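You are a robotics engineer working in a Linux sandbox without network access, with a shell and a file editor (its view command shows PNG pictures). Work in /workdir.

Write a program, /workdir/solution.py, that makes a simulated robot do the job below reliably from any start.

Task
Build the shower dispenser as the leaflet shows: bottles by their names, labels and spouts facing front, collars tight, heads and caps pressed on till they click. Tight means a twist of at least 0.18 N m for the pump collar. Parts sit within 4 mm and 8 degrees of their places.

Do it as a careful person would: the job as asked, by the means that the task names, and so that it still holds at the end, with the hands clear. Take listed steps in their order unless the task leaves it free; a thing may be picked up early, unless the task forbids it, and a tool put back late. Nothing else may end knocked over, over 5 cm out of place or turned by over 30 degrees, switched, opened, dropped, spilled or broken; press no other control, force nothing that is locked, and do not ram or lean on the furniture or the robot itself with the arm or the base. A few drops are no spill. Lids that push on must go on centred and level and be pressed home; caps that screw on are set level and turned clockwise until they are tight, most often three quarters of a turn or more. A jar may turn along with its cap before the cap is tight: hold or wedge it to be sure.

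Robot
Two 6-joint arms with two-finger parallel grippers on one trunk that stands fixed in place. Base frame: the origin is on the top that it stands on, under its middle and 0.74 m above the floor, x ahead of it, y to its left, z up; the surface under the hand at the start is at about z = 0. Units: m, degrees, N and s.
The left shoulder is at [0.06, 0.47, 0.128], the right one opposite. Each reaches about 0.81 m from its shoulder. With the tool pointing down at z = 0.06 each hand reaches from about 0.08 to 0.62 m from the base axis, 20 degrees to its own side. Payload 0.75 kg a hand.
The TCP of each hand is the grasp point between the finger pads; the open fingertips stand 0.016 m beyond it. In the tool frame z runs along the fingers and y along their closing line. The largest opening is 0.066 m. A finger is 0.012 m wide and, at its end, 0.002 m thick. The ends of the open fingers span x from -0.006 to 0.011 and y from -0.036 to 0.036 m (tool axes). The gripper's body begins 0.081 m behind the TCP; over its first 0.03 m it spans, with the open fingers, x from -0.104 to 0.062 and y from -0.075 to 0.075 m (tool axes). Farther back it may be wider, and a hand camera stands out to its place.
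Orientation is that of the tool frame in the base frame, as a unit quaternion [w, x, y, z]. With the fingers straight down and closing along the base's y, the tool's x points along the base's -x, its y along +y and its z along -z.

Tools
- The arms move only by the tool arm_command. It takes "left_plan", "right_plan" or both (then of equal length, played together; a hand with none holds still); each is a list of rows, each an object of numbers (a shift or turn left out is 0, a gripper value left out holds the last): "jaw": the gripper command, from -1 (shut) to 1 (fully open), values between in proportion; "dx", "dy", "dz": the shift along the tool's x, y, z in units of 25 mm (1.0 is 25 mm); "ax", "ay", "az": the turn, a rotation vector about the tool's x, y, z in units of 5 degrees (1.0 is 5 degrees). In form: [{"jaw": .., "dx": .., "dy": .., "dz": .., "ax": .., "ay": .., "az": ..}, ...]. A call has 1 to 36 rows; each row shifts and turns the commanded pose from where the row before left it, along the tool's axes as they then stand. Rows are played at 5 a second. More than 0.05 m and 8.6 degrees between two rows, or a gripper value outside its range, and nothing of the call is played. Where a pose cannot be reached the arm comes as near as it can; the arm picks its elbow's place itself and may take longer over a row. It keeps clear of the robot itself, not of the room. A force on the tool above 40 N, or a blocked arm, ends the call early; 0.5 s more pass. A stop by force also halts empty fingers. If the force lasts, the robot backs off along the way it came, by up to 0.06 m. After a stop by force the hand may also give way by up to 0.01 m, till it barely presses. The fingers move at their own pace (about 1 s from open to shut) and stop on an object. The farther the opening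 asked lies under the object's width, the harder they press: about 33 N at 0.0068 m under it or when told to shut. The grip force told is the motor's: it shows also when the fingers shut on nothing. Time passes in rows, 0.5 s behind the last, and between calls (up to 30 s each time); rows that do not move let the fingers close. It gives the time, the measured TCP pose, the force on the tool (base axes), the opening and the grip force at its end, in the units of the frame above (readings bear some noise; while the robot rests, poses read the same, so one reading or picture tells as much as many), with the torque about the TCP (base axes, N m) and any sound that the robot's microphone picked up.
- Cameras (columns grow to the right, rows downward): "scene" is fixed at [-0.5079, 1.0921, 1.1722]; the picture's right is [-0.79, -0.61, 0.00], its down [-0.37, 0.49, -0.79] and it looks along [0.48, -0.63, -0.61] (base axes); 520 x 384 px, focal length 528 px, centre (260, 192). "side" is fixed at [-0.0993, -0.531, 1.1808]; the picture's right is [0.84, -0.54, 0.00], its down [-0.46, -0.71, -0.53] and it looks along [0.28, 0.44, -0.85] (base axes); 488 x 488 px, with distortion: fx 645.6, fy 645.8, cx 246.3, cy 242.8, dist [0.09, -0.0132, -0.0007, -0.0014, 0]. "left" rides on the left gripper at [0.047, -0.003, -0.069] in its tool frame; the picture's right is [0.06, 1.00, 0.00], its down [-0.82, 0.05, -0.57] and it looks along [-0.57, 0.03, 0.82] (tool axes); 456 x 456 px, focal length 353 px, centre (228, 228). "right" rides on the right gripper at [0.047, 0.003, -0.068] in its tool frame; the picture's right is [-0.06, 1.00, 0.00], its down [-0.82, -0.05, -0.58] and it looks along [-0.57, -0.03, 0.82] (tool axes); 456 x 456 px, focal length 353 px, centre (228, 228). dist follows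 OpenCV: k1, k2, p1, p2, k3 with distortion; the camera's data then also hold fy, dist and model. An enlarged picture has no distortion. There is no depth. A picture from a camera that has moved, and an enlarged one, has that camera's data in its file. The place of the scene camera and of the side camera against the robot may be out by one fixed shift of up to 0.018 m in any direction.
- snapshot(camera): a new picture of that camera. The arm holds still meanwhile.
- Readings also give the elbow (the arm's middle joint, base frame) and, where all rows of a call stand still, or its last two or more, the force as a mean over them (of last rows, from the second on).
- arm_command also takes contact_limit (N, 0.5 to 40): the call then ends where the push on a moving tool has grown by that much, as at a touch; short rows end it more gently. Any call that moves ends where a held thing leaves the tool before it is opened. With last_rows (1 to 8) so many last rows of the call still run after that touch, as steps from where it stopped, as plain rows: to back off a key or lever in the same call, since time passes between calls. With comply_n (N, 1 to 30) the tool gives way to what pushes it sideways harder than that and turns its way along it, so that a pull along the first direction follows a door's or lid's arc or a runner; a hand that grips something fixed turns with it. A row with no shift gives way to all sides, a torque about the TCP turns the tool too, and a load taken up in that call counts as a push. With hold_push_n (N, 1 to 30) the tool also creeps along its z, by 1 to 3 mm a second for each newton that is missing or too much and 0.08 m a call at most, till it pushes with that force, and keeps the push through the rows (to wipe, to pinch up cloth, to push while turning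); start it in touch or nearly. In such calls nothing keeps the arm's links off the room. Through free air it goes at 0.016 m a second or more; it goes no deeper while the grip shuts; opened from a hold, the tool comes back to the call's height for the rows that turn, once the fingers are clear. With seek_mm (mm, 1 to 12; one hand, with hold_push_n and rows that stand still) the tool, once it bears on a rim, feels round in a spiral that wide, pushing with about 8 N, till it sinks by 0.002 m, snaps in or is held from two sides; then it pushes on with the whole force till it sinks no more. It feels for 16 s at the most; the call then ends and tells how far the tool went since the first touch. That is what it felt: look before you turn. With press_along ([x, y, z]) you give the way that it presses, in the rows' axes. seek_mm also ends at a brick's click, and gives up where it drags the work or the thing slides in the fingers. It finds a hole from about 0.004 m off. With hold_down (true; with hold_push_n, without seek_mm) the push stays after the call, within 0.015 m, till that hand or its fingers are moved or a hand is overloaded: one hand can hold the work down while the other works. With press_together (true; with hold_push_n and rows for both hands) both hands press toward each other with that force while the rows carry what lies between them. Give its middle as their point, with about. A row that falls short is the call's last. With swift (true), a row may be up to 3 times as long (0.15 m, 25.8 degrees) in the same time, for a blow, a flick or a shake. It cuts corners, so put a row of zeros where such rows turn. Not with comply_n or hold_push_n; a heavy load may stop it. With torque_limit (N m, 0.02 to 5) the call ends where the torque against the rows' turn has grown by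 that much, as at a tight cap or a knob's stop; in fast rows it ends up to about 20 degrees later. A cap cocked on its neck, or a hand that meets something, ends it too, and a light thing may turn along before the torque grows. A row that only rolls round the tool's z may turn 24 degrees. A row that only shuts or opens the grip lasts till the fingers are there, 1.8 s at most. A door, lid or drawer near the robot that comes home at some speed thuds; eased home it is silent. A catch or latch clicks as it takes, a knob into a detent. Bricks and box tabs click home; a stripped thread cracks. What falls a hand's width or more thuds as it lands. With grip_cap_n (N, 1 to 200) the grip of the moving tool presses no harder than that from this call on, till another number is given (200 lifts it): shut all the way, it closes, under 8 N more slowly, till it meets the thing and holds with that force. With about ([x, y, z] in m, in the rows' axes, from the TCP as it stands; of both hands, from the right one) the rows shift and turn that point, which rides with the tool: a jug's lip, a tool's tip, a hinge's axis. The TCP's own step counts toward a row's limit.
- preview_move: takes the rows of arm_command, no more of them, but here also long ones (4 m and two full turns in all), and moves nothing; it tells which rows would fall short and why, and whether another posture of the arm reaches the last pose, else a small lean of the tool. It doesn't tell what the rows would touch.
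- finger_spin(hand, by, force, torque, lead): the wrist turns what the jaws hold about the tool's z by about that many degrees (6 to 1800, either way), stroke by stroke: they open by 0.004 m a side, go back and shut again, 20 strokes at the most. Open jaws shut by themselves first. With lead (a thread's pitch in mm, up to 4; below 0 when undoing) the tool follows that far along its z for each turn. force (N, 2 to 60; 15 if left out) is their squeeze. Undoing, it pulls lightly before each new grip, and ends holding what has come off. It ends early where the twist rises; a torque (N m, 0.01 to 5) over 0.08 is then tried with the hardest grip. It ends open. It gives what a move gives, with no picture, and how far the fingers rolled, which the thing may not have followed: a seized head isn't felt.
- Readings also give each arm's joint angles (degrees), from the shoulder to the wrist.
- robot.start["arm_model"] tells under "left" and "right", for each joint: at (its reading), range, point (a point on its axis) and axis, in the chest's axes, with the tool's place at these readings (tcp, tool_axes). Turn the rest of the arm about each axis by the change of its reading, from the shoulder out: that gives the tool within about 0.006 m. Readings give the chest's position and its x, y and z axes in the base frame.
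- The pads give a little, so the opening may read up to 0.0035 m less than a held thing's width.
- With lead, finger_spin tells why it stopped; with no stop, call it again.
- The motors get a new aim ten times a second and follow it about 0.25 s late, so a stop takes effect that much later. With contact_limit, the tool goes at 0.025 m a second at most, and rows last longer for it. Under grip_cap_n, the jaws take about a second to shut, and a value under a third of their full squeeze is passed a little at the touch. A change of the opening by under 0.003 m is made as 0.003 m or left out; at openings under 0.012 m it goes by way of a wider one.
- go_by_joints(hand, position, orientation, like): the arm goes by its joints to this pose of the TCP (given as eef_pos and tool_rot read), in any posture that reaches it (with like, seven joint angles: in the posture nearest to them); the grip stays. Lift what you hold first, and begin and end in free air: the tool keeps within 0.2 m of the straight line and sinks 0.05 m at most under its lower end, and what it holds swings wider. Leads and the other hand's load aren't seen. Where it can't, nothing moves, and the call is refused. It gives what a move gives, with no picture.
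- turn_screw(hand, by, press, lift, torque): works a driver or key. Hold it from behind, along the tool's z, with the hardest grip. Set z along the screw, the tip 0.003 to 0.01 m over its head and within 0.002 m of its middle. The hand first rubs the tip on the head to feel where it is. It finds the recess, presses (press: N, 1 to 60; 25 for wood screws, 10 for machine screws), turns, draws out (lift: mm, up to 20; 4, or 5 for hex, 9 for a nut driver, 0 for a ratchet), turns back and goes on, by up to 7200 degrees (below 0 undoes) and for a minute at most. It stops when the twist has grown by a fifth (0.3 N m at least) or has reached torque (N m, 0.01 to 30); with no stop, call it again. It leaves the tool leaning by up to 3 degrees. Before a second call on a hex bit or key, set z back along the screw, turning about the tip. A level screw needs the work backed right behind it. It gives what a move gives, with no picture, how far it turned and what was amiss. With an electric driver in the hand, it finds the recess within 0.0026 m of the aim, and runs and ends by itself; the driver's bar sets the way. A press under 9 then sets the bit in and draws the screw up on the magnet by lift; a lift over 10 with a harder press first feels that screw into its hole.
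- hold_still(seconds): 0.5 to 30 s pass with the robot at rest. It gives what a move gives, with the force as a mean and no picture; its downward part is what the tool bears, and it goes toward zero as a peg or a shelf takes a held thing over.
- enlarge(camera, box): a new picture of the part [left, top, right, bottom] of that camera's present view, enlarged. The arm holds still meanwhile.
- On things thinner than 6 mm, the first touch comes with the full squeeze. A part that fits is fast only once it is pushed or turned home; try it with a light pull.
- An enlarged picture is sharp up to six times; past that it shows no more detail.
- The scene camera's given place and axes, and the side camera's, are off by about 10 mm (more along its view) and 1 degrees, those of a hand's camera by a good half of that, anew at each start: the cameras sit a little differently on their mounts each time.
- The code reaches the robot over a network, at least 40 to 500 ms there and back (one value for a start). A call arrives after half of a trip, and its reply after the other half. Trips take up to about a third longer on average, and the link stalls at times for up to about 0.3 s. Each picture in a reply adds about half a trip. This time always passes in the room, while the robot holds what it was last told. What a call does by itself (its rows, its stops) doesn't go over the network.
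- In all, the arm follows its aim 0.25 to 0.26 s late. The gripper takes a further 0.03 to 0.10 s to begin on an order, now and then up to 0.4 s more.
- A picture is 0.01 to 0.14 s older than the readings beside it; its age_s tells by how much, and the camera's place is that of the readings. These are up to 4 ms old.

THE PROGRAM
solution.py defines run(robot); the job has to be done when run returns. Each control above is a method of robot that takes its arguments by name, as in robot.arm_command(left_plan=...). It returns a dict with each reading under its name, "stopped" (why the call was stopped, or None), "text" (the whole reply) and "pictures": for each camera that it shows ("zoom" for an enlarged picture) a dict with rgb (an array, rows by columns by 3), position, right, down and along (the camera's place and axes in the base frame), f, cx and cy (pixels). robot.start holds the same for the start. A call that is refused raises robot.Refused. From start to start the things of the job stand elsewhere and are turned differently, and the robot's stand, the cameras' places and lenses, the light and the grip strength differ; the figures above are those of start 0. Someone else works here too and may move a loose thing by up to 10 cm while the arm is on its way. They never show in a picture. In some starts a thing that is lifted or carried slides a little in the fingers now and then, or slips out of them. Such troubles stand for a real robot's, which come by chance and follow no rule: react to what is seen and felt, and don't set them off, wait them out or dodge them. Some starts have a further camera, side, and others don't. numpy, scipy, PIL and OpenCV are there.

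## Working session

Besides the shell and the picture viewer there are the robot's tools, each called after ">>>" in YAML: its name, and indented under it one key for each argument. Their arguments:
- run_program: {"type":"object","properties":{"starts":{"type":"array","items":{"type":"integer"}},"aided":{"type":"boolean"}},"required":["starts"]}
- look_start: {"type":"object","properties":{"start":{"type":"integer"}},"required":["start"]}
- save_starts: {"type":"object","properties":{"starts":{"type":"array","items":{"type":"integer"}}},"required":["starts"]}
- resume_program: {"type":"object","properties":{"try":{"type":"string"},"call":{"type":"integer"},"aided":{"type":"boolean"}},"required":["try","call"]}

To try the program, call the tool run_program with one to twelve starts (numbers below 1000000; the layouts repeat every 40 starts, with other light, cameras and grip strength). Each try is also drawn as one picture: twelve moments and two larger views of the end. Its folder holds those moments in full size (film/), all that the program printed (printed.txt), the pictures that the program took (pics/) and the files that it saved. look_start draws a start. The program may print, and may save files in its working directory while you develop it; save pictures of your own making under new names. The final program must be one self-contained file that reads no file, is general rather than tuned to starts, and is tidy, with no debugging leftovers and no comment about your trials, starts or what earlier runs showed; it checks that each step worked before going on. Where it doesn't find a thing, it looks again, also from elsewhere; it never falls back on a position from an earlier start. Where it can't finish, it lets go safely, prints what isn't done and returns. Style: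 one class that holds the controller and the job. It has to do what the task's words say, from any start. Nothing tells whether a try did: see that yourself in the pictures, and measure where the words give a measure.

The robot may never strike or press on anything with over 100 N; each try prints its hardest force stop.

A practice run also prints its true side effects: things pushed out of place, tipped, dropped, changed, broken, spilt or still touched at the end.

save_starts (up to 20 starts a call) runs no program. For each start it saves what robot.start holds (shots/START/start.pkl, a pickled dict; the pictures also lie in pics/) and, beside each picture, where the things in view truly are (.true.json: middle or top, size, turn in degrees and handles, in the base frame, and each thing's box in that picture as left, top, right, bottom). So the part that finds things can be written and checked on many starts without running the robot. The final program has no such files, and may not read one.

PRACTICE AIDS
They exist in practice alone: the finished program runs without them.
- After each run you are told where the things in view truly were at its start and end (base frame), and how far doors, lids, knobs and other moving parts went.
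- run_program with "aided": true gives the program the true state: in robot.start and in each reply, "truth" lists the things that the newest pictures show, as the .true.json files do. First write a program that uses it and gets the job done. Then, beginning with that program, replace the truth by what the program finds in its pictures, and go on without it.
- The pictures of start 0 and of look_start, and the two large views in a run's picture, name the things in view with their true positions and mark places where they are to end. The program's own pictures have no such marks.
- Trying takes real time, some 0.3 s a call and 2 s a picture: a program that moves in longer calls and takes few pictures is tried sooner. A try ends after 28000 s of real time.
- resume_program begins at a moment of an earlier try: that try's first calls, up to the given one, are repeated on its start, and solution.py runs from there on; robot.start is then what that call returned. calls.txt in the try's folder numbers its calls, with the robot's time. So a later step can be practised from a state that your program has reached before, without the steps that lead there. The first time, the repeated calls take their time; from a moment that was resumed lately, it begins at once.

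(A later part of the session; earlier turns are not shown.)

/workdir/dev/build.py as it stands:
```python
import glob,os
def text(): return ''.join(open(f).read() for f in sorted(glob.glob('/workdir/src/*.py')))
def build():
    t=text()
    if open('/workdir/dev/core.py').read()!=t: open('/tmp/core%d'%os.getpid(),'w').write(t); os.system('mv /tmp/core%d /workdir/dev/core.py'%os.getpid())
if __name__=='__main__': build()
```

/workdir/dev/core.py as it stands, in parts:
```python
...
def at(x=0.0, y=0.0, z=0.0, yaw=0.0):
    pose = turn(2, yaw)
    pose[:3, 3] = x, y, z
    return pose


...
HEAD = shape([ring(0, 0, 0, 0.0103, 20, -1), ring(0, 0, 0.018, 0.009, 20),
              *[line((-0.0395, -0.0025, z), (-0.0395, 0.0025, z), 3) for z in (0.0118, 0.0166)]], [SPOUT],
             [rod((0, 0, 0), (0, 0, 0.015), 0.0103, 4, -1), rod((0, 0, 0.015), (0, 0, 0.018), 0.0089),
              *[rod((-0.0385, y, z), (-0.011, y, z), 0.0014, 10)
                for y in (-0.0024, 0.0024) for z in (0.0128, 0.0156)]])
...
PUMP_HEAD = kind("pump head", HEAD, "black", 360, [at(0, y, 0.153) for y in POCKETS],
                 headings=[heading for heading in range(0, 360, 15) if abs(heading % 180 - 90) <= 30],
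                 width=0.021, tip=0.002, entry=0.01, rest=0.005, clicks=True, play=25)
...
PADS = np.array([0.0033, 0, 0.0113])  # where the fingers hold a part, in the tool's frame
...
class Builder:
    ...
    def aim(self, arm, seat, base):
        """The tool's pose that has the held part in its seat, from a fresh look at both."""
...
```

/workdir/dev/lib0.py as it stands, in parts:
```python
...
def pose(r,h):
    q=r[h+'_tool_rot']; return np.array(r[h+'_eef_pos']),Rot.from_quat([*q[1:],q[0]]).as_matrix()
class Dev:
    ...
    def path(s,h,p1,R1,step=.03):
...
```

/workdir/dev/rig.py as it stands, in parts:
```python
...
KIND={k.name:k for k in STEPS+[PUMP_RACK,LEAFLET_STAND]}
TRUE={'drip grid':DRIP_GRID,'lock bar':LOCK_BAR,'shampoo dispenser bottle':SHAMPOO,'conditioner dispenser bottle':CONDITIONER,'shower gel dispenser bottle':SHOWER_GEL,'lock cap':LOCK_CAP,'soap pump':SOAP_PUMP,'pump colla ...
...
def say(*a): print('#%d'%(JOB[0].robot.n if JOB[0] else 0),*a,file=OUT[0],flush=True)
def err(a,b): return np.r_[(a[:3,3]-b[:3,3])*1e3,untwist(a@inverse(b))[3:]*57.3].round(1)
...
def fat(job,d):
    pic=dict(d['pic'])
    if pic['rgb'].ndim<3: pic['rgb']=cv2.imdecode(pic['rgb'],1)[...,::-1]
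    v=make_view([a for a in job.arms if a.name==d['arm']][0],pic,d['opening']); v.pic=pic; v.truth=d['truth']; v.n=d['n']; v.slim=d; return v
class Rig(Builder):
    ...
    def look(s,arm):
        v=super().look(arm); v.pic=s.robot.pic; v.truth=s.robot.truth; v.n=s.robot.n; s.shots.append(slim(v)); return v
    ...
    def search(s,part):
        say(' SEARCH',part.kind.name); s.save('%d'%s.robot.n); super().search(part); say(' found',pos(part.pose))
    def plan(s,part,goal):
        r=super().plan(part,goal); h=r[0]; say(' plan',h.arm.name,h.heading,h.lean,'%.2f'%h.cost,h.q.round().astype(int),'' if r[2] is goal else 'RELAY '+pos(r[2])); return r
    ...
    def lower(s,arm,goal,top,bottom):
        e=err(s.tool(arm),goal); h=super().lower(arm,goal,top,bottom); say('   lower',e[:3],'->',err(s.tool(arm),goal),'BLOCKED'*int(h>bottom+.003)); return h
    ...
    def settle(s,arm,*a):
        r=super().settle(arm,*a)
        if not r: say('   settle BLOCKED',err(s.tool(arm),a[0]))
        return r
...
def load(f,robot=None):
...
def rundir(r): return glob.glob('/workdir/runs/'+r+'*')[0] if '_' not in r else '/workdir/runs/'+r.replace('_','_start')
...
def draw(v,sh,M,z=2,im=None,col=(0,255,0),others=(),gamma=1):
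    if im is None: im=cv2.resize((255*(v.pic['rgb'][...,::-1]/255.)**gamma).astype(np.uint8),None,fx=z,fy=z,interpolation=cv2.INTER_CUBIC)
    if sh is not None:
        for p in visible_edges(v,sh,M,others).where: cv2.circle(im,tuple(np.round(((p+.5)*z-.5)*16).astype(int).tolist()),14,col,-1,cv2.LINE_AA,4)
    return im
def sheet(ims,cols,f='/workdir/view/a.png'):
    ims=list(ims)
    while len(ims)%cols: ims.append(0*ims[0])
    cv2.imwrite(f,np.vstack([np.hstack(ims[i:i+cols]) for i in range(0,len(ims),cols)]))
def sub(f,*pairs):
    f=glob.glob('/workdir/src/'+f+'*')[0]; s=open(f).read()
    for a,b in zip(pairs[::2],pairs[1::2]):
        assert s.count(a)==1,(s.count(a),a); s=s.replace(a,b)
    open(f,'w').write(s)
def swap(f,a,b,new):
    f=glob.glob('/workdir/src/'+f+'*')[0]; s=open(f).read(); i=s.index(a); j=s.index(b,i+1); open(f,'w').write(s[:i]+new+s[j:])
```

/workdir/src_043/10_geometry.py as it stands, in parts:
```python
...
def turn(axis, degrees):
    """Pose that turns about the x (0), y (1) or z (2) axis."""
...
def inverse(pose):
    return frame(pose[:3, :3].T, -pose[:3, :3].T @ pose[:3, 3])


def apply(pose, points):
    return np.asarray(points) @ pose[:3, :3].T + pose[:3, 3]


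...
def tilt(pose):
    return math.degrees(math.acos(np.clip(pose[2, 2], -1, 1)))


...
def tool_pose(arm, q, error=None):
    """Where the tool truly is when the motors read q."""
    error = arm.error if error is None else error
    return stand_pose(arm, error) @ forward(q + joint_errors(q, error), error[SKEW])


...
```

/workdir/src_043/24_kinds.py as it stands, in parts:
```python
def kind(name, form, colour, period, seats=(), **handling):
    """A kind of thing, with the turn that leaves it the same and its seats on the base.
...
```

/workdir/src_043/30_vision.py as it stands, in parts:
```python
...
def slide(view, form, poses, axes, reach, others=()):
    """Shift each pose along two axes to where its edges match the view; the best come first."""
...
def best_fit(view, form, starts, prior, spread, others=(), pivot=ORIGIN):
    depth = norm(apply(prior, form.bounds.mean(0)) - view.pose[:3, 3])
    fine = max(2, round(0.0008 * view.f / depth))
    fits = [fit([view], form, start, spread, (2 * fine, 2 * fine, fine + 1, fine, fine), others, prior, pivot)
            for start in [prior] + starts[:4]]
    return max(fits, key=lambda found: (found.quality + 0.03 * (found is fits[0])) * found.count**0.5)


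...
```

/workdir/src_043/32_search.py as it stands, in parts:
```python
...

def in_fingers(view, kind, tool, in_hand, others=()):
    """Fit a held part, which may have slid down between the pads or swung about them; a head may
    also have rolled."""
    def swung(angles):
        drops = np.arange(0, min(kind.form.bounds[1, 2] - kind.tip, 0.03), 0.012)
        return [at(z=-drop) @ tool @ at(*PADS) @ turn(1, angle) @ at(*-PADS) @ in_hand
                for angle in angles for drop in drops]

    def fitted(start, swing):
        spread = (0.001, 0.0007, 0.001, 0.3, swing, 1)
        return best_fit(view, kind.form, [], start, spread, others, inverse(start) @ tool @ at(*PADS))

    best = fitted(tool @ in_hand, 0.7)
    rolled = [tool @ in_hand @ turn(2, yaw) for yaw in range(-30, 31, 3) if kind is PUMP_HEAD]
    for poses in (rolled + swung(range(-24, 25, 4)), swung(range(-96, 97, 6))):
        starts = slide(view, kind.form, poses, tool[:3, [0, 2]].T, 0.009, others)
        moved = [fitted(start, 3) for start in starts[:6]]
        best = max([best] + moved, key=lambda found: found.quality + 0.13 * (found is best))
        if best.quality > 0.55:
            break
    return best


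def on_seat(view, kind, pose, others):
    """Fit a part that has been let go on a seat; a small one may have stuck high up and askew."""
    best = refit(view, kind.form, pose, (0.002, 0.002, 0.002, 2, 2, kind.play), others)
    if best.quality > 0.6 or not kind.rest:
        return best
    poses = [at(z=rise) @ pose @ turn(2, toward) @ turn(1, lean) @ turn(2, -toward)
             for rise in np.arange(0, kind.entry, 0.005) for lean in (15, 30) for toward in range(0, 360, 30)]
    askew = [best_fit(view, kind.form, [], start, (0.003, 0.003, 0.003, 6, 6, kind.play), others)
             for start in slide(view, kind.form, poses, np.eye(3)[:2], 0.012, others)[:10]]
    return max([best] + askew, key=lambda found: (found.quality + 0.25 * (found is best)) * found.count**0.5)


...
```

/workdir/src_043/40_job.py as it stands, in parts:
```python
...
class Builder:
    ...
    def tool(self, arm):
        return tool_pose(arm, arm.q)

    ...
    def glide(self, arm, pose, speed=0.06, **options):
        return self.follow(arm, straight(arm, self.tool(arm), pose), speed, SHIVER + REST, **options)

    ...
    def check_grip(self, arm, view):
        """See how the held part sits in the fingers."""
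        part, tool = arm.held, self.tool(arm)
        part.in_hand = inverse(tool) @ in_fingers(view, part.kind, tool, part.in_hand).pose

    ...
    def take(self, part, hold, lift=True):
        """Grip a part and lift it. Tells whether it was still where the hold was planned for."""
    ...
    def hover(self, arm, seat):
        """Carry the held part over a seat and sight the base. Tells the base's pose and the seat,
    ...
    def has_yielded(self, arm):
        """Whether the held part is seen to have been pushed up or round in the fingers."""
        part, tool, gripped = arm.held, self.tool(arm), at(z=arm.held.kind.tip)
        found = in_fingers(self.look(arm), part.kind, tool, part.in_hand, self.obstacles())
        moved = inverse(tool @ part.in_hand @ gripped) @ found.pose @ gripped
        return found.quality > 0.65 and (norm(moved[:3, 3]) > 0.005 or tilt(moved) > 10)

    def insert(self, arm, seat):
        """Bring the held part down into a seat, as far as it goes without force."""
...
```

View /workdir/view/a.png

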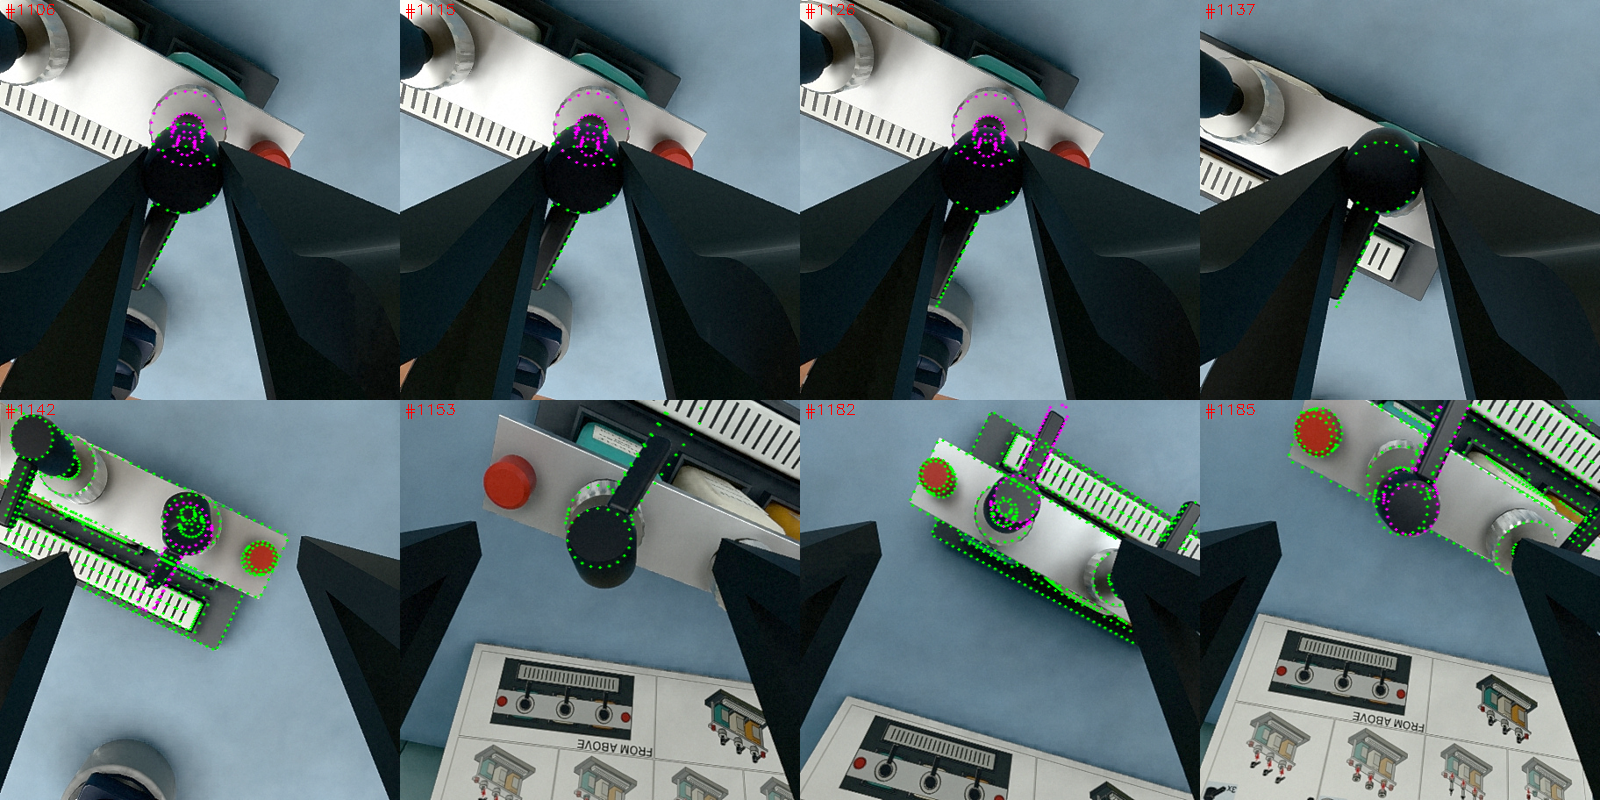

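```bash
cd /workdir/dev; cat t2.py; python3 - <<'E'
from rig import *
S=pickle.load(open(rundir('043_44')+'/shots.pkl','rb'))
for d in S:
    if 1098<=d['n']<=1245:
        h=[t for t in d['truth'] if t['name']=='pump head' and t['centre'][1]<.06]; p=[t for t in d['truth'] if t['name']=='pump collar' and t['centre'][1]<.06]
        print(d['n'],[(t['centre'],t['yaw'],t['tilt']) for t in h+p])
print(h[0])
E
for s in 44 48 49 50 52 53 55 56 57 58; do awk '/INSTALL pump head/{c++} c>=1' ../runs/043_start$s/log.txt | grep -B1 -E "seated|BLOCKED" | grep lower | sed 's/  */ /g; s/^/'$s' /' | awk '{ if (($(NF-3)+0)>6.6 || ($(NF-4)+0)>6.6) print }'; done
```

```text
"""t2.py RUN name a b : held part, estimate against truth"""
from rig import *
run=rundir(sys.argv[1]); j=load(run+'/end.ck'); D=pickle.load(open(run+'/shots.pkl','rb'))
for d in D:
    if int(sys.argv[3])<=d['n']<=int(sys.argv[4]):
        T=[t for t in d['truth'] if sys.argv[2] in t['name']]; k=TRUE[T[0]['name']]
        m=[r for f,r in d.get('marks',[]) if np.allclose(f.bounds,k.form.bounds,atol=.0012)]
        if m:
            v=fat(j,d); P=v.pose@m[-1]; c=apply(P,k.form.bounds.mean(0)); t=min(T,key=lambda t:norm(c-t['centre']))
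            print(d['n'],'true',t['centre'],t['yaw'],'tilt',t['tilt'],'| est-true',((c-t['centre'])*1e3).round(1),'yaw %.1f'%(bearing(P[:,0])-90),'axis',(P[:2,2]*57.3).round(1))
1098 [([0.059, -0.143, 0.009], -63.0, 0), ([0.247, 0.03, 0.131], -48.0, 0)]
1102 [([0.231, 0.03, 0.209], -90.0, 0), ([0.247, 0.03, 0.131], -48.0, 0)]
1106 [([0.233, 0.03, 0.184], -90.0, 0), ([0.247, 0.03, 0.131], -48.0, 0)]
1115 [([0.233, 0.031, 0.186], -91.0, 0), ([0.247, 0.03, 0.131], -48.0, 0)]
1126 [([0.234, 0.03, 0.19], -90.0, 7), ([0.248, 0.03, 0.131], -46.0, 0)]
1137 [([0.235, 0.032, 0.17], -89.0, 17), ([0.248, 0.031, 0.131], -46.0, 1)]
1142 [([0.231, 0.031, 0.158], -83.0, 54), ([0.248, 0.031, 0.131], -46.0, 0)]
1151 [([0.231, 0.031, 0.158], -83.0, 54), ([0.248, 0.031, 0.131], -46.0, 0)]
1153 [([0.231, 0.031, 0.158], -83.0, 54), ([0.248, 0.031, 0.131], -46.0, 0)]
1158 [([0.232, 0.028, 0.158], -83.0, 54), ([0.249, 0.031, 0.131], -45.0, 0)]
1162 [([0.242, 0.035, 0.202], -77.0, 54), ([0.248, 0.031, 0.131], -45.0, 0)]
1166 [([0.238, 0.033, 0.186], -84.0, 30), ([0.248, 0.031, 0.131], -45.0, 0)]
1177 [([0.237, 0.03, 0.17], -83.0, 28), ([0.248, 0.029, 0.131], -45.0, 1)]
1182 [([0.232, 0.032, 0.167], -91.0, 16), ([0.248, 0.031, 0.131], -45.0, 0)]
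1185 [([0.232, 0.032, 0.167], -91.0, 16), ([0.248, 0.031, 0.131], -45.0, 0)]
1211 [([0.232, 0.032, 0.164], -93.0, 33), ([0.248, 0.029, 0.131], -45.0, 0)]
1241 [([0.249, -0.005, 0.194], -110.0, 65), ([0.248, 0.029, 0.131], -45.0, 0)]
1243 [([0.248, 0.029, 0.131], -45.0, 0)]
1245 [([0.249, -0.013, 0.195], -111.0, 65), ([0.248, 0.029, 0.131], -45.0, 0)]
{'name': 'pump head', 'centre': [0.249, -0.013, 0.195], 'size': [0.021, 0.05, 0.018], 'yaw': -111.0, 'tilt': 65, 'foot_top_z': [0.173, 0.216]}
44 #1124 lower [-0.4 0.3 15.4] -> [ 1.5 0.9 8.1 0.6 -0.4 0.1] BLOCKED
44 #1136 lower [-0.1 0.1 14.8] -> [ 0.7 1.7 7. 0.8 -0.5 0.1] 
49 #1014 lower [ 0.3 -0.2 14.5] -> [ 0.3 -0.2 7.7 0.5 -0.1 -0.2] 
50 #981 lower [ 0.2 0.7 15.5] -> [ 1.1 0.4 7.8 0.4 -0.4 0.1] 
58 #1052 lower [ -41.8 -335.8 85.9] -> [ -41.5 -335.7 84.5 32.8 7.5 10. ] BLOCKED
```

```bash
cd /workdir/dev && cat > h1.py <<'E'
"""head insertions: lower end vs truth when seated and after release"""
from rig import *
import re
for r in sys.argv[1:]:
  for f in sorted(glob.glob('/workdir/runs/%s*/log.txt'%r)):
    if not os.path.exists(f[:-7]+'shots.pkl'): continue
    S={d['n']:d for d in pickle.load(open(f[:-7]+'shots.pkl','rb'))}; k=''; out=''
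    def tr(n):
        T=S[n]['truth']; C=[t for t in T if t['name']=='pump collar']; b=[t for t in T if t['name']=='lock bar'][0]
        y=b['centre'][1]+seat; h=min((t for t in T if t['name']=='pump head'),key=lambda t:abs(t['centre'][1]-y)+(t['centre'][2]<.1)); c=min(C,key=lambda t:abs(t['centre'][1]-y))
        a=np.radians(h['yaw']+90); return '(%.0f %.0f z%.0f t%d)'%((h['centre'][0]+.0146*np.cos(a)-c['centre'][0])*1e3,(h['centre'][1]+.0146*np.sin(a)-c['centre'][1])*1e3,h['centre'][2]*1e3-162,h['tilt'])
    for l in open(f):
        if not l.startswith('#'): continue
        n=int(l.split()[0][1:])
        if 'INSTALL' in l: k=l.split()[-3]; seat=float(l.split()[-2])
        if k!='head': continue
        if ' plan ' in l: plan=' '.join(l.split()[2:5])
        try:
            if 'aim refit' in l: out+=' aim'+tr(n); aim=1
            m=re.search(r'lower .*-> \[(.*)\]',l)
            if m and out: out+=' low[%s]'%' '.join(m[1].split()[:3])
            if 'seated' in l: out+=' '+tr(n)
            if 'sits' in l: print(f.split('/')[-2][9:],plan,out,'free',tr(n)); out=''
        except Exception: pass
E
python3 h1.py 043 | sed 's/-0 /0 /g'
```

```text
44 left 300 20  aim(1 0 z25 t0) low[1.9 -0.7 4.4] (1 1 z4 t1) free (1 0 z4 t2)
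44 left 240 20  aim(-1 2 z25 t1) low[0.8 -1.2 4.4] (0 -1 z5 t1) free (0 -1 z5 t2)
44 right 120 -10  aim(1 0 z22 t0) low[0.1 -0.3 8.2] aim(1 1 z24 t0) low[1.5 0.9 8.1] aim(1 0 z28 t7) low[0.7 1.7 7.] (2 1 z8 t17) free (-3 2 z-4 t54)
44 left 300 0  aim(5 4 z24 t30) low[0. -1.1 6.2] (3 3 z8 t28) free (-1 1 z5 t16)
48 left 90 10  aim(0 1 z23 t1) low[0.5 -0.2 4.6] (1 1 z5 t1) free (1 0 z5 t1)
48 right 300 20  aim(1 0 z23 t0) low[0.3 0.9 5.1] (0 0 z5 t1) free (0 0 z5 t1)
48 right 90 0  aim(0 0 z24 t1) low[0.4 -0.1 3.9] (-1 0 z5 t1) free (-1 -1 z5 t1)
49 left 300 30  aim(0 0 z26 t0) low[2.2 0.1 4.9] (0 0 z5 t1) free (0 0 z4 t2)
49 right 105 -10  aim(0 0 z24 t0) low[0.3 -0.2 7.7] (0 0 z8 t0) free (0 0 z8 t0)
49 right 60 0  aim(0 0 z24 t0) low[-0.1 0.3 4.6] (0 0 z5 t0) free (1 0 z5 t0)
50 right 270 30  aim(1 1 z24 t0) low[1.1 0.4 7.8] (0 0 z8 t0) free (0 0 z7 t1)
50 right 90 0  aim(0 0 z19 t1) low[0.1 0.4 5.4] (0 -1 z5 t1) free (1 -1 z5 t1)
50 right 285 0  aim(-1 2 z24 t0) low[0.4 0.2 4.4] (1 0 z4 t0) free (0 -1 z4 t0)
52 right 105 -10  aim(0 0 z23 t0) low[0.4 0.5 5.2] (1 0 z5 t1) free (0 0 z5 t1)
52 right 90 0  aim(0 0 z25 t0) low[0.2 1. 5.1] (0 0 z5 t0) free (0 0 z5 t1)
52 right 255 0  aim(1 1 z25 t0) low[0.3 0.4 4.3] (1 -1 z5 t1) free (0 0 z4 t1)
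53 left 300 0  aim(1 -2 z23 t0) low[0.3 -1. 5.1] (1 0 z5 t1) free (1 -1 z5 t1)
53 right 105 -10  aim(0 0 z22 t0) low[0.3 0.3 5.3] (1 0 z6 t0) free (0 0 z6 t0)
53 right 90 0  aim(0 0 z23 t0) low[0.3 1. 5.2] (-1 1 z5 t0) free (0 0 z5 t1)
55 right 300 20  aim(0 0 z23 t0) low[0.1 0.6 4.8] (0 0 z5 t1) free (0 -1 z5 t2)
55 right 285 10  aim(1 0 z20 t1) low[0. 0.8 6.2] (1 1 z5 t2) free (1 0 z5 t2)
55 right 60 0  aim(0 1 z25 t0) low[0.5 0.5 4.1] (1 0 z4 t0) free (1 0 z4 t1)
56 left 120 0  aim(0 0 z24 t0) low[0.7 -1.4 4.8] (0 0 z5 t1) free (-1 1 z4 t1)
56 left 300 0  aim(0 0 z25 t0) low[0.2 -0.9 4.5] (1 0 z4 t1) free (1 0 z4 t1)
56 right 300 10  aim(0 -1 z20 t0) low[0.2 0.6 5.] (0 1 z5 t1) free (0 0 z4 t1)
57 right 300 20  aim(-1 0 z24 t0) low[0.3 0.2 5.2] (1 0 z6 t1) free (0 0 z5 t2)
57 right 105 0  aim(0 -1 z22 t1) low[-0.4 1.3 5.3] (0 0 z5 t2) free (1 0 z5 t2)
57 right 90 -10  aim(0 0 z26 t0) low[0.4 0.6 3.9] (0 1 z5 t0) free (0 0 z5 t0)
58 left 90 0  aim(-1 0 z26 t0) low[1.1 -1. 8.4] aim(1 1 z23 t4) low[1.1 -0.9 4.2] (2 -1 z5 t3) free (1 0 z5 t2)
```

```bash
cd /workdir
cat > solution.py <<'E'
import sys; sys.path.insert(0,'/workdir/dev')
import rig
from rig import *
def tr(j):
    T=j.robot.truth; return [(t['centre'],t['yaw'],t['tilt']) for t in T if t['name']=='pump head' and t['centre'][1]<.06]
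def then(j):
    part=[p for p in j.parts if p.kind is PUMP_HEAD and p.seat is None][0]; seat=PUMP_HEAD.seats[2]; kind=part.kind
    hold,turned,place=j.plan(part,j.base@seat); arm=hold.arm; j.take(part,hold); seat=seat@turned
    base,seat=j.hover(arm,seat); goal=base@seat@inverse(part.in_hand); j.glide(arm,at(z=kind.lift)@goal); j.glide(arm,at(z=.024)@goal); goal=j.aim(arm,seat,base)
    for d in ((0,0),(-.5,0),(0,.5),(0,-.5),(.5,0),(-1,0),(0,1),(0,-1),(1,0),(-2,0),(0,2),(0,-2),(2,0)):
        g=at(d[0]/1e3,d[1]/1e3)@goal; j.glide(arm,at(z=.019)@g); j.settle(arm,at(z=.015)@g,.0003); h=j.lower(arm,g,.015,.005); j.look(arm); say('EXP',d,'%.1f'%(h*1e3),tr(j))
        if h>.0068:
            o=[]
            for k in range(10):
                j.glide(arm,at(*turn(2,k*90+45*(k//4))[:2,0]*(.001+.0005*(k//4)),.003)@g,learn=0); e=err(j.tool(arm),goal)[:3]; o.append(e)
                if e[2]<6: break
            j.look(arm); say('EXP wiggle',*o,tr(j))
        j.glide(arm,at(z=.024)@g)
def run(robot): rig.run(robot,('043_44',1083),then)
E
grep -n "^1083\|^ *1083" runs/043_start44/calls.txt | head -2
```

```text
1083:1083 1953.2 s snapshot
```

>>> resume_program:
  try: "043_start44"
  call: 1083
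  aided: true

```text
start 44: the program ran to its end; ended at 2271 s after 189 calls; force stops 0; side effects: shower head3 is still touched; picture: runs/044_start44/film.png
truly, at the start (base frame, m): lock bar middle [0.261, 0.38, 0.004], turned -92.0 degrees; drip grid middle [0.005, 0.242, 0.007], turned -161.0 degrees; shampoo dispenser bottle middle [0.347, 0.355, 0.056], turned -101.0 degrees; soap pump middle [0.421, -0.157, 0.074], turned -117.0 degrees; conditioner dispenser bottle middle [0.349, 0.451, 0.056], turned -115.0 degrees; soap pump middle [0.398, -0.202, 0.074], turned -117.0 degrees; shower gel dispenser bottle middle [0.349, 0.17, 0.056], turned -32.0 degrees; soap pump middle [0.375, -0.246, 0.074], turned -117.0 degrees; pump collar middle [0.334, -0.062, 0.008], turned -26.0 degrees; pump head middle [0.091, 0.034, 0.009], turned 28.0 degrees; pump collar middle [0.265, -0.152, 0.008], turned -108.0 degrees; pump head middle [0.186, -0.147, 0.009], turned -148.0 degrees; pump collar middle [0.275, -0.228, 0.008], turned -83.0 degrees; pump head middle [0.058, -0.143, 0.009], turned -63.0 degrees; lock cap middle [0.087, 0.116, 0.008], turned -57.0 degrees; lock cap middle [0.139, -0.078, 0.008], turned 60.0 degrees
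truly, at the end (base frame, m): lock bar middle [0.247, 0.103, 0.115], turned -90.0 degrees; drip grid middle [0.192, 0.103, 0.029], turned -91.0 degrees; shampoo dispenser bottle middle [0.249, 0.174, 0.078], turned -92.0 degrees; soap pump middle [0.25, 0.173, 0.1], turned -76.0 degrees; conditioner dispenser bottle middle [0.249, 0.102, 0.078], turned -90.0 degrees; soap pump middle [0.249, 0.102, 0.1], turned -83.0 degrees; shower gel dispenser bottle middle [0.248, 0.031, 0.078], turned -91.0 degrees; soap pump middle [0.247, 0.031, 0.1], turned -71.0 degrees; pump collar middle [0.249, 0.174, 0.131], turned -62.0 degrees; pump head middle [0.235, 0.174, 0.162], turned -92.0 degrees; pump collar middle [0.249, 0.102, 0.131], turned 91.0 degrees; pump head middle [0.234, 0.102, 0.162], turned -90.0 degrees; pump collar middle [0.248, 0.031, 0.131], turned -33.0 degrees; pump head middle [0.264, -0.418, 0.271], turned 90.0 degrees; lock cap middle [0.249, 0.215, 0.127], turned 79.0 degrees; lock cap middle [0.247, -0.011, 0.127], turned 14.0 degrees
DONE
16 seen, worst 463.1 mm 180 deg; BAD(2) pump 4mm 0deg, pump head 463mm 180deg
```

```bash
cd /workdir; cp solution.py dev/x44.py; grep -E "EXP|lower|HEARD" runs/044_start44/log.txt | sed 's/  */ /g; s/\[ /[/g; s/0\.\([0-9][0-9]\)/.\1/g' | cut -c1-230
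```

```text
#1113 lower [-0.2 -0.1 15.4] -> [0.4 1. 5.1 0.5 -0.5 0.1] 
#1114 EXP (0, 0) 5.1 [([.233, .031, .167], -91.0, 1)]
#1126 lower [-0.1 -0.3 15.3] -> [0.3 1. 5.8 0.6 -0.2 -0. ] 
#1127 EXP (-0.5, 0) 5.8 [([.232, .031, .168], -91.0, 1)]
#1138 lower [0.3 -0.4 14.6] -> [0.1 -0. 5.2 0.3 -0.3 0.1] 
#1139 EXP (0, 0.5) 5.2 [([.233, .031, .167], -91.0, 0)]
#1150 lower [-0. -0.1 15.4] -> [0.8 1. 5.2 0.9 -0.3 0.1] 
#1151 EXP (0, -0.5) 5.2 [([.233, .031, .167], -91.0, 1)]
#1160 lower [-0.2 -0.2 15.2] -> [0.3 1.5 5.2 0.7 -0.2 0.1] 
#1161 EXP (0.5, 0) 5.2 [([.233, .032, .167], -91.0, 1)]
#1169 lower [-0. -0.1 15.2] -> [1.6 0.6 5.9 0.6 -0.3 -0. ] 
#1170 EXP (-1, 0) 5.9 [([.233, .03, .167], -88.0, 2)]
#1183 lower [-0.1 0.1 13.9] -> [1.1 0.9 5.2 0.7 -0.5 -0.1] 
#1184 EXP (0, 1) 5.2 [([.233, .031, .167], -88.0, 2)]
#1196 lower [0.5 0.1 14.5] -> [0.6 0.3 5. 0.8 -0.3 -0.2] 
#1197 EXP (0, -1) 5.0 [([.233, .029, .166], -87.0, 4)]
#1209 lower [0.2 -0.4 15. ] -> [-0.3 0.1 7.8 0.4 -0.2 -0.1] 
#1210 EXP (1, 0) 7.8 [([.233, .029, .17], -87.0, 1)]
#1214 EXP wiggle [1.3 0.7 7.1] [1.3 0.4 6.9] [0.6 1.3 5.4] [([.233, .031, .167], -87.0, 1)]
#1227 lower [0.4 -0.2 16.4] -> [1.2 0.7 5.5 0.6 -0.5 -0.1] 
#1228 EXP (-2, 0) 5.5 [([.232, .03, .167], -86.0, 3)]
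#1239 lower [0.2 -0.2 15.1] -> [0.2 -0.2 6.3 0.8 -0.3 -0.1] 
#1240 EXP (0, 2) 6.3 [([.233, .031, .168], -85.0, 1)]
#1253 lower [-0.6 0. 16.2] -> [0.9 1.4 5. 0.8 -0.5 -0.4] 
#1254 EXP (0, -2) 5.0 [([.233, .028, .167], -85.0, 3)]
#1267 lower [-0.1 -0.4 14.8] -> [0. 1.1 5.3 0.6 -0.2 -0. ] 
#1268 EXP (2, 0) 5.3 [([.234, .029, .168], -83.0, 0)]
```

```bash
cd /workdir/dev; cat > g1.py <<'E'
from rig import *
run=rundir('043_44'); j=load(run+'/end.ck'); D={d['n']:d for d in pickle.load(open(run+'/shots.pkl','rb'))}; kind=PUMP_HEAD; ims=[]
def held(n):
    v=fat(j,D[n]); T=tool_pose(v.arm,v.q); m=[r for f,r in D[n]['marks'] if np.allclose(f.bounds,HEAD.bounds,atol=.0012)]; return v,T,inverse(T)@v.pose@m[0]
_,_,H=held(1115); v,T,_=held(1126)
def fitted(start,swing): return best_fit(v,HEAD,[],start,(0.001,0.0007,0.001,0.3,swing,1),(),inverse(start)@T@at(*PADS))
for a,s in [(0,.7)]+[(a,3) for a in range(-28,29,4)]:
    f=fitted(T@at(*PADS)@turn(1,a)@at(*-PADS)@H,s); print(a,s,err(inverse(T)@f.pose@at(z=.007),H@at(z=.007)),'q%.2f n%d'%(f.quality,f.count))
    if (a,s) in((0,.7),(-8,3),(-24,3)): ims.append(draw(v,HEAD,f.pose,3,gamma=.5)[330:1050,400:850])
v0,T0,H0=held(1115); sheet([draw(v0,HEAD,T0@H0,3,gamma=.5)[330:1050,400:850]]+ims,4)
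E
python3 g1.py
```

```text
0 0.7 [ 0.6  0.1 -0.5  0.1 -0.4 -1.4] q0.58 n34
-28 3 [ -0.9   1.4  -0.4  -0.1 -28.3  -0.7] q0.68 n39
-24 3 [ -0.2   1.5   0.2  -0.  -22.8  -0.6] q0.80 n35
-20 3 [  0.1   1.5   0.4  -0.  -20.5  -0.6] q0.80 n33
-16 3 [ -1.7   0.1  -0.7  -0.  -15.5  -0.4] q0.72 n37
-12 3 [-0.5 -0.1 -0.5 -0.  -7.4 -1.1] q0.94 n33
-8 3 [-0.4 -0.1 -0.5 -0.  -6.9 -1.1] q0.91 n33
-4 3 [-0.4 -0.  -0.4 -0.  -6.5 -1.1] q0.85 n34
0 3 [-0.4 -0.  -0.4  0.  -6.3 -1.1] q0.85 n33
4 3 [-0.4 -0.  -0.3  0.  -6.1 -1.1] q0.85 n33
8 3 [ 0.3 -0.2  0.3  0.2  3.  -2.1] q0.57 n34
12 3 [ 1.5  0.4 -0.5  0.2 10.9 -1.3] q0.44 n36
16 3 [ 0.5  0.   0.   0.2 12.4 -1.3] q0.35 n37
20 3 [ 1.4  0.1 -0.5  0.3 16.4 -1.9] q0.49 n37
24 3 [ 1.3  0.1 -0.4  0.3 20.8 -1.4] q0.47 n37
28 3 [ 1.4  0.1 -0.4  0.3 21.1 -1.3] q0.49 n37
```

View /workdir/view/a.png

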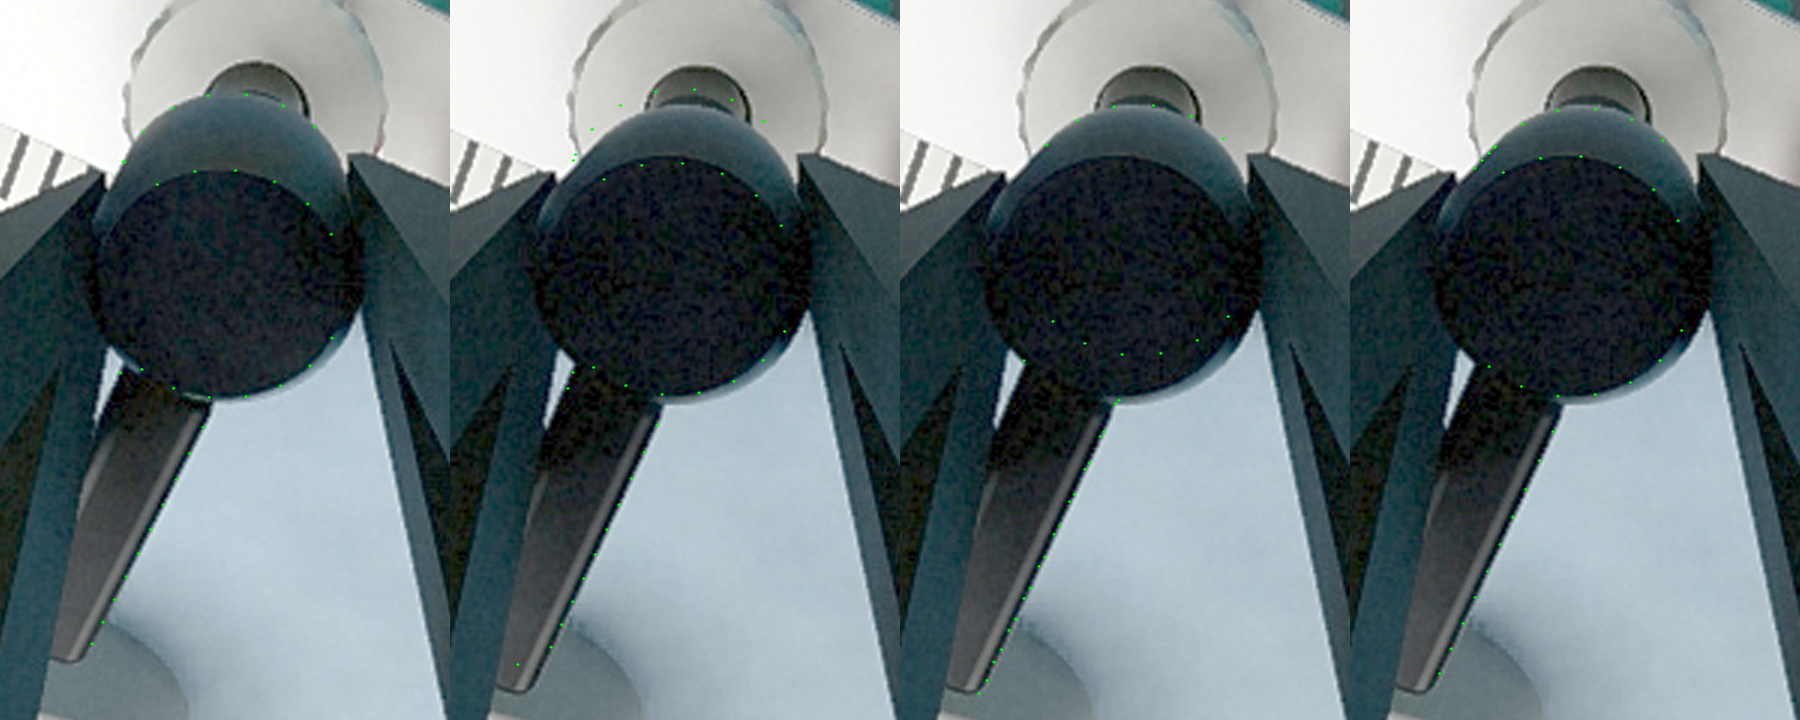

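```bash
cd /workdir && cat > /tmp/e6.py <<'E'
import sys; sys.path.insert(0,'/workdir/dev')
from rig import *
swap('32','def in_fingers(','def on_seat(','''def in_fingers(view, kind, tool, in_hand, others=()):
    """Fit a held part, which may have slid down between the pads or swung about them; a head may
    also have rolled. Of poses that fit about equally well, the one that has moved least is taken."""
    def swung(angles, drops=(0,)):
        return [at(z=-drop) @ tool @ at(*PADS) @ turn(1, angle) @ at(*-PADS) @ in_hand
                for angle in angles for drop in drops]

    def fitted(start, swing):
        spread = (0.001, 0.0007, 0.001, 0.3, swing, 1)
        return best_fit(view, kind.form, [], start, spread, others, inverse(start) @ tool @ at(*PADS))

    def merit(found):
        shift, swing = departure(kind, tool @ in_hand, found.pose)
        return found.quality - (found is not unmoved) * min(0.07 + 10 * shift + 0.004 * swing, 0.2)

    best = unmoved = fitted(tool @ in_hand, 0.7)
    drops = np.arange(0, min(kind.form.bounds[1, 2] - kind.tip, 0.03), 0.012)
    rolled = [tool @ in_hand @ turn(2, yaw) for yaw in range(-30, 31, 3) if kind is PUMP_HEAD]
    for poses in (rolled + swung(range(-24, 25, 4), drops), swung(range(-96, 97, 6), drops)):
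        starts = slide(view, kind.form, poses, tool[:3, [0, 2]].T, 0.009, others)[:6]
        best = max([best] + [fitted(start, 3) for start in starts + swung((-12, -5, 5, 12))], key=merit)
        if best.quality > 0.55:
            break
    return best


''')
sub('32','def in_fingers(','''def departure(kind, pose, other):
    """How far a part has shifted, at the height where it is gripped, and tilted between two poses."""
    gripped = (0, 0, kind.tip)
    return norm(apply(pose, gripped) - apply(other, gripped)), tilt(inverse(pose) @ other)


def in_fingers(''')
sub('40','''        part, tool, gripped = arm.held, self.tool(arm), at(z=arm.held.kind.tip)
''','''        part, tool = arm.held, self.tool(arm)
''','''        moved = inverse(tool @ part.in_hand @ gripped) @ found.pose @ gripped
        return found.quality > 0.65 and (norm(moved[:3, 3]) > 0.005 or tilt(moved) > 10)
''','''        shift, swing = departure(part.kind, tool @ part.in_hand, found.pose)
        return found.quality > 0.65 and (shift > 0.005 or swing > 10)
''')
E
python3 /tmp/e6.py; cd dev; cat > g2.py <<'E'
"""in_fingers regression: logged result (old) and new result against truth"""
from rig import *
import re
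R=[]
for r in sys.argv[1:]:
  for f in sorted(glob.glob('/workdir/runs/%s*/shots.pkl'%r)):
    run=f[:-10]; j=load(run+'/end.ck'); D={d['n']:d for d in pickle.load(open(f,'rb'))}; H=None; kind=None
    for l in open(run+'/log.txt'):
        if 'INSTALL' in l: kind=KIND[' '.join(l.split()[2:-2])]
        if kind and ('take refit' in l or ' grip [' in l):
            n=int(l.split()[0][1:]); m=[r for s,r in D[n].get('marks',[]) if np.allclose(s.bounds,kind.form.bounds,atol=.0012)]
            if not m or ' grip [' in l and not ('SLID' in l or kind.clicks) and H is None: continue
            v=fat(j,D[n]); T=tool_pose(v.arm,v.q); old=v.pose@m[0]
            if ' grip [' in l and H is not None and ('SLID' in l or kind.clicks or n%3==0):
                new=in_fingers(v,kind,T,H); c=kind.form.bounds.mean(0); Tr=[t for t in D[n]['truth'] if TRUE.get(t['name']) is kind]
                if Tr:
                    t=min(Tr,key=lambda t:norm(apply(old,c)-t['centre'])); e=[(norm(apply(P,c)-t['centre'])*1e3,tilt(P)-t['tilt']) for P in (old,new.pose)]; d=departure(kind,old,new.pose); R.append(e)
                    if d[0]>.001 or d[1]>2: print(run[14:].replace('start',''),n,kind.name[-6:],'old %.1fmm %.0fdeg'%e[0],'new %.1fmm %.0fdeg'%e[1],'q%.2f'%new.quality,'SLID'*('SLID' in l),flush=True)
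            H=inverse(T)@old
print(len(R),np.abs(R).mean(0))
E
python3 lint.py | tail -1; (OMP_NUM_THREADS=1 timeout 560 python3 g2.py 043 >/tmp/a.log 2>&1 & OMP_NUM_THREADS=1 timeout 560 python3 g2.py 038 042 > /tmp/b.log 2>&1; wait); cat /tmp/a.log /tmp/b.log
```

```text
lines 1959 long []
043_44 1126 p head old 4.6mm 16deg new 2.5mm 0deg q0.94 SLID
043_44 1162 p head old 6.8mm -30deg new 6.5mm -25deg q0.72 SLID
043_44 1166 p head old 8.1mm -30deg new 7.8mm -28deg q0.63 
043_49 453 pump old 4.0mm 0deg new 4.5mm 2deg q0.70 
043_49 679 collar old 4.3mm 3deg new 4.7mm 5deg q0.65 SLID
043_50 442 pump old 3.6mm 2deg new 3.3mm -0deg q0.54 SLID
043_50 1095 p head old 3.8mm 1deg new 5.2mm 1deg q0.96 
043_56 539 pump old 6.9mm 4deg new 6.1mm -0deg q0.77 SLID
043_58 979 p head old 1.8mm -3deg new 2.0mm -0deg q0.98 
043_58 1041 p head old 1.3mm -0deg new 1.9mm -2deg q0.76 SLID
043_58 1131 p head old 10.3mm -65deg new 3.5mm -91deg q0.42 SLID
043_58 1142 p head old 9.9mm -89deg new 10.9mm -87deg q0.59 SLID
043_58 1146 p head old 3.2mm -73deg new 15.4mm -64deg q0.81 SLID
180 [[3.7945 2.1545]
 [3.8444 2.1086]]
038_16 623 collar old 4.7mm -1deg new 4.5mm -0deg q0.97 SLID
038_16 1054 p head old 4.0mm 1deg new 4.5mm 1deg q0.85 
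038_25 1095 p head old 2.8mm 0deg new 3.0mm 3deg q0.97 
038_26 420 pump old 16.0mm 5deg new 4.5mm -1deg q0.46 SLID
038_26 1010 p head old 4.3mm -0deg new 4.1mm -0deg q0.97 
038_27 423 pump old 3.1mm 2deg new 3.9mm 3deg q0.72 SLID
038_27 474 pump old 3.9mm -1deg new 5.1mm 3deg q0.78 
038_30 521 pump old 3.5mm 5deg new 2.3mm -1deg q0.59 SLID
038_31 474 pump old 1.3mm -1deg new 3.5mm 4deg q0.77 
038_33 474 pump old 0.9mm 0deg new 2.3mm 5deg q0.69 
038_33 583 collar old 1.8mm 1deg new 1.3mm 1deg q0.79 SLID
042_69 585 collar old 3.6mm 1deg new 3.6mm 4deg q0.71 
042_69 1003 p head old 2.4mm 1deg new 3.1mm 0deg q0.84 
042_69 1056 p head old 2.5mm 1deg new 3.3mm 0deg q0.80 
324 [[2.903  0.4435]
 [2.8874 0.4699]]
```

```bash
cd /workdir && sed -i 's/min(0.07 + 10 \* shift + 0.004 \* swing, 0.2)/min(0.12 + 5 * shift + 0.003 * swing, 0.2)/' src/32_search.py && cd dev; (OMP_NUM_THREADS=1 timeout 560 python3 g2.py 043 037 >/tmp/a.log 2>&1 & OMP_NUM_THREADS=1 timeout 560 python3 g2.py 038 042 > /tmp/b.log 2>&1; wait); cat /tmp/a.log /tmp/b.log | grep -v "043_58 11\|043_44 116"
```

```text
043_44 1126 p head old 4.6mm 16deg new 2.5mm 0deg q0.94 SLID
043_49 679 collar old 4.3mm 3deg new 5.2mm -0deg q0.52 SLID
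043_50 442 pump old 3.6mm 2deg new 3.3mm -0deg q0.54 SLID
043_56 539 pump old 6.9mm 4deg new 6.1mm -0deg q0.77 SLID
043_58 979 p head old 1.8mm -3deg new 2.0mm -0deg q0.98 
043_58 1041 p head old 1.3mm -0deg new 1.9mm -2deg q0.76 SLID
037_11 525 pump old 3.2mm 0deg new 4.5mm 7deg q0.59 
037_11 1054 p head old 2.7mm -1deg new 2.0mm 0deg q0.90 
037_11 1057 p head old 3.0mm 0deg new 1.8mm 1deg q0.88 
037_11 1066 p head old 3.0mm -2deg new 2.5mm 1deg q0.94 
037_11 1130 p head old 4.3mm 1deg new 29.4mm 8deg q0.46 SLID
037_12 408 pump old 2.2mm 0deg new 101.6mm 20deg q0.47 
037_12 977 p head old 1.0mm 0deg new 3.6mm 8deg q0.65 
037_13 384 pump old 6.1mm 0deg new 89.9mm 46deg q0.67 
037_13 486 pump old 7.1mm 0deg new 6.7mm 1deg q0.56 
037_13 537 collar old 8.2mm 0deg new 107.7mm 58deg q0.33 
037_13 1010 p head old 7.9mm 0deg new 21.9mm 10deg q0.24 
037_14 396 pump old 1.1mm 1deg new 93.6mm 41deg q0.55 
037_14 579 collar old 3.4mm 0deg new 94.8mm 44deg q0.37 
037_14 948 p head old 2.5mm 0deg new 27.6mm 20deg q0.19 
037_14 1035 p head old 4.0mm 0deg new 2.2mm 4deg q0.95 
037_14 1042 p head old 2.3mm 2deg new 6.3mm -1deg q0.74 SLID
037_14 1095 p head old 2.3mm 0deg new 18.5mm 18deg q0.43 
037_15 380 ck cap old 5.0mm 0deg new 4.7mm 1deg q0.83 
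037_15 432 pump old 3.2mm 0deg new 96.5mm 48deg q0.57 
037_15 521 pump old 5.1mm -0deg new 5.5mm -1deg q0.58 SLID
037_15 642 collar old 5.2mm 0deg new 97.2mm 21deg q0.11 
037_15 765 collar old 5.9mm 0deg new 5.1mm 1deg q1.00 
037_15 1067 p head old 5.8mm 0deg new 6.7mm 7deg q0.79 
037_15 1124 p head old 5.5mm 0deg new 31.2mm 10deg q0.30 
037_17 453 pump old 2.0mm 0deg new 108.4mm 7deg q0.75 
037_17 729 collar old 0.8mm 0deg new 0.2mm 1deg q1.00 
037_17 969 p head old 1.3mm 0deg new 28.0mm 19deg q0.28 SLID
037_17 1033 p head old 0.5mm 0deg new 6.4mm 20deg q0.52 
037_17 1090 p head old 1.6mm 0deg new 3.8mm 18deg q0.80 
037_18 501 pump old 1.6mm 0deg new 8.3mm 10deg q0.33 
037_18 903 p head old 1.5mm 0deg new 26.6mm 10deg q0.37 
037_18 965 p head old 7.7mm -1deg new 7.9mm -5deg q0.77 SLID
037_18 1027 p head old 0.4mm 0deg new 17.0mm 9deg q0.57 
037_18 1087 p head old 1.8mm 0deg new 27.8mm 20deg q0.65 
037_19 459 pump old 1.2mm 0deg new 54.9mm 70deg q0.36 
037_19 1064 p head old 1.4mm 0deg new 1.9mm 0deg q0.93 
037_20 1018 p head old 4.1mm 0deg new 18.6mm 10deg q0.32 
037_20 1078 p head old 3.6mm 0deg new 32.4mm 21deg q0.26 
037_21 462 pump old 6.8mm 0deg new 7.5mm 2deg q0.60 
037_21 997 p head old 5.3mm 0deg new 4.7mm 3deg q0.90 
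037_22 942 p head old 7.1mm 0deg new 36.0mm 19deg q0.53 
037_22 999 p head old 7.4mm 0deg new 21.3mm 10deg q0.31 
426 [[3.7665 1.104 ]
 [6.9932 2.5417]]
038_16 623 collar old 4.7mm -1deg new 4.5mm -0deg q0.97 SLID
038_16 1054 p head old 4.0mm 1deg new 4.5mm 1deg q0.85 
038_25 1095 p head old 2.8mm 0deg new 3.0mm 3deg q0.97 
038_26 420 pump old 16.0mm 5deg new 4.5mm -1deg q0.46 SLID
038_27 423 pump old 3.1mm 2deg new 3.9mm 3deg q0.72 SLID
038_30 521 pump old 3.5mm 5deg new 2.3mm -1deg q0.59 SLID
038_33 583 collar old 1.8mm 1deg new 1.3mm 1deg q0.79 SLID
042_69 1003 p head old 2.4mm 1deg new 3.1mm 0deg q0.84 
042_69 1056 p head old 2.5mm 1deg new 3.3mm 0deg q0.80 
324 [[2.903  0.4435]
 [2.8747 0.4257]]
```

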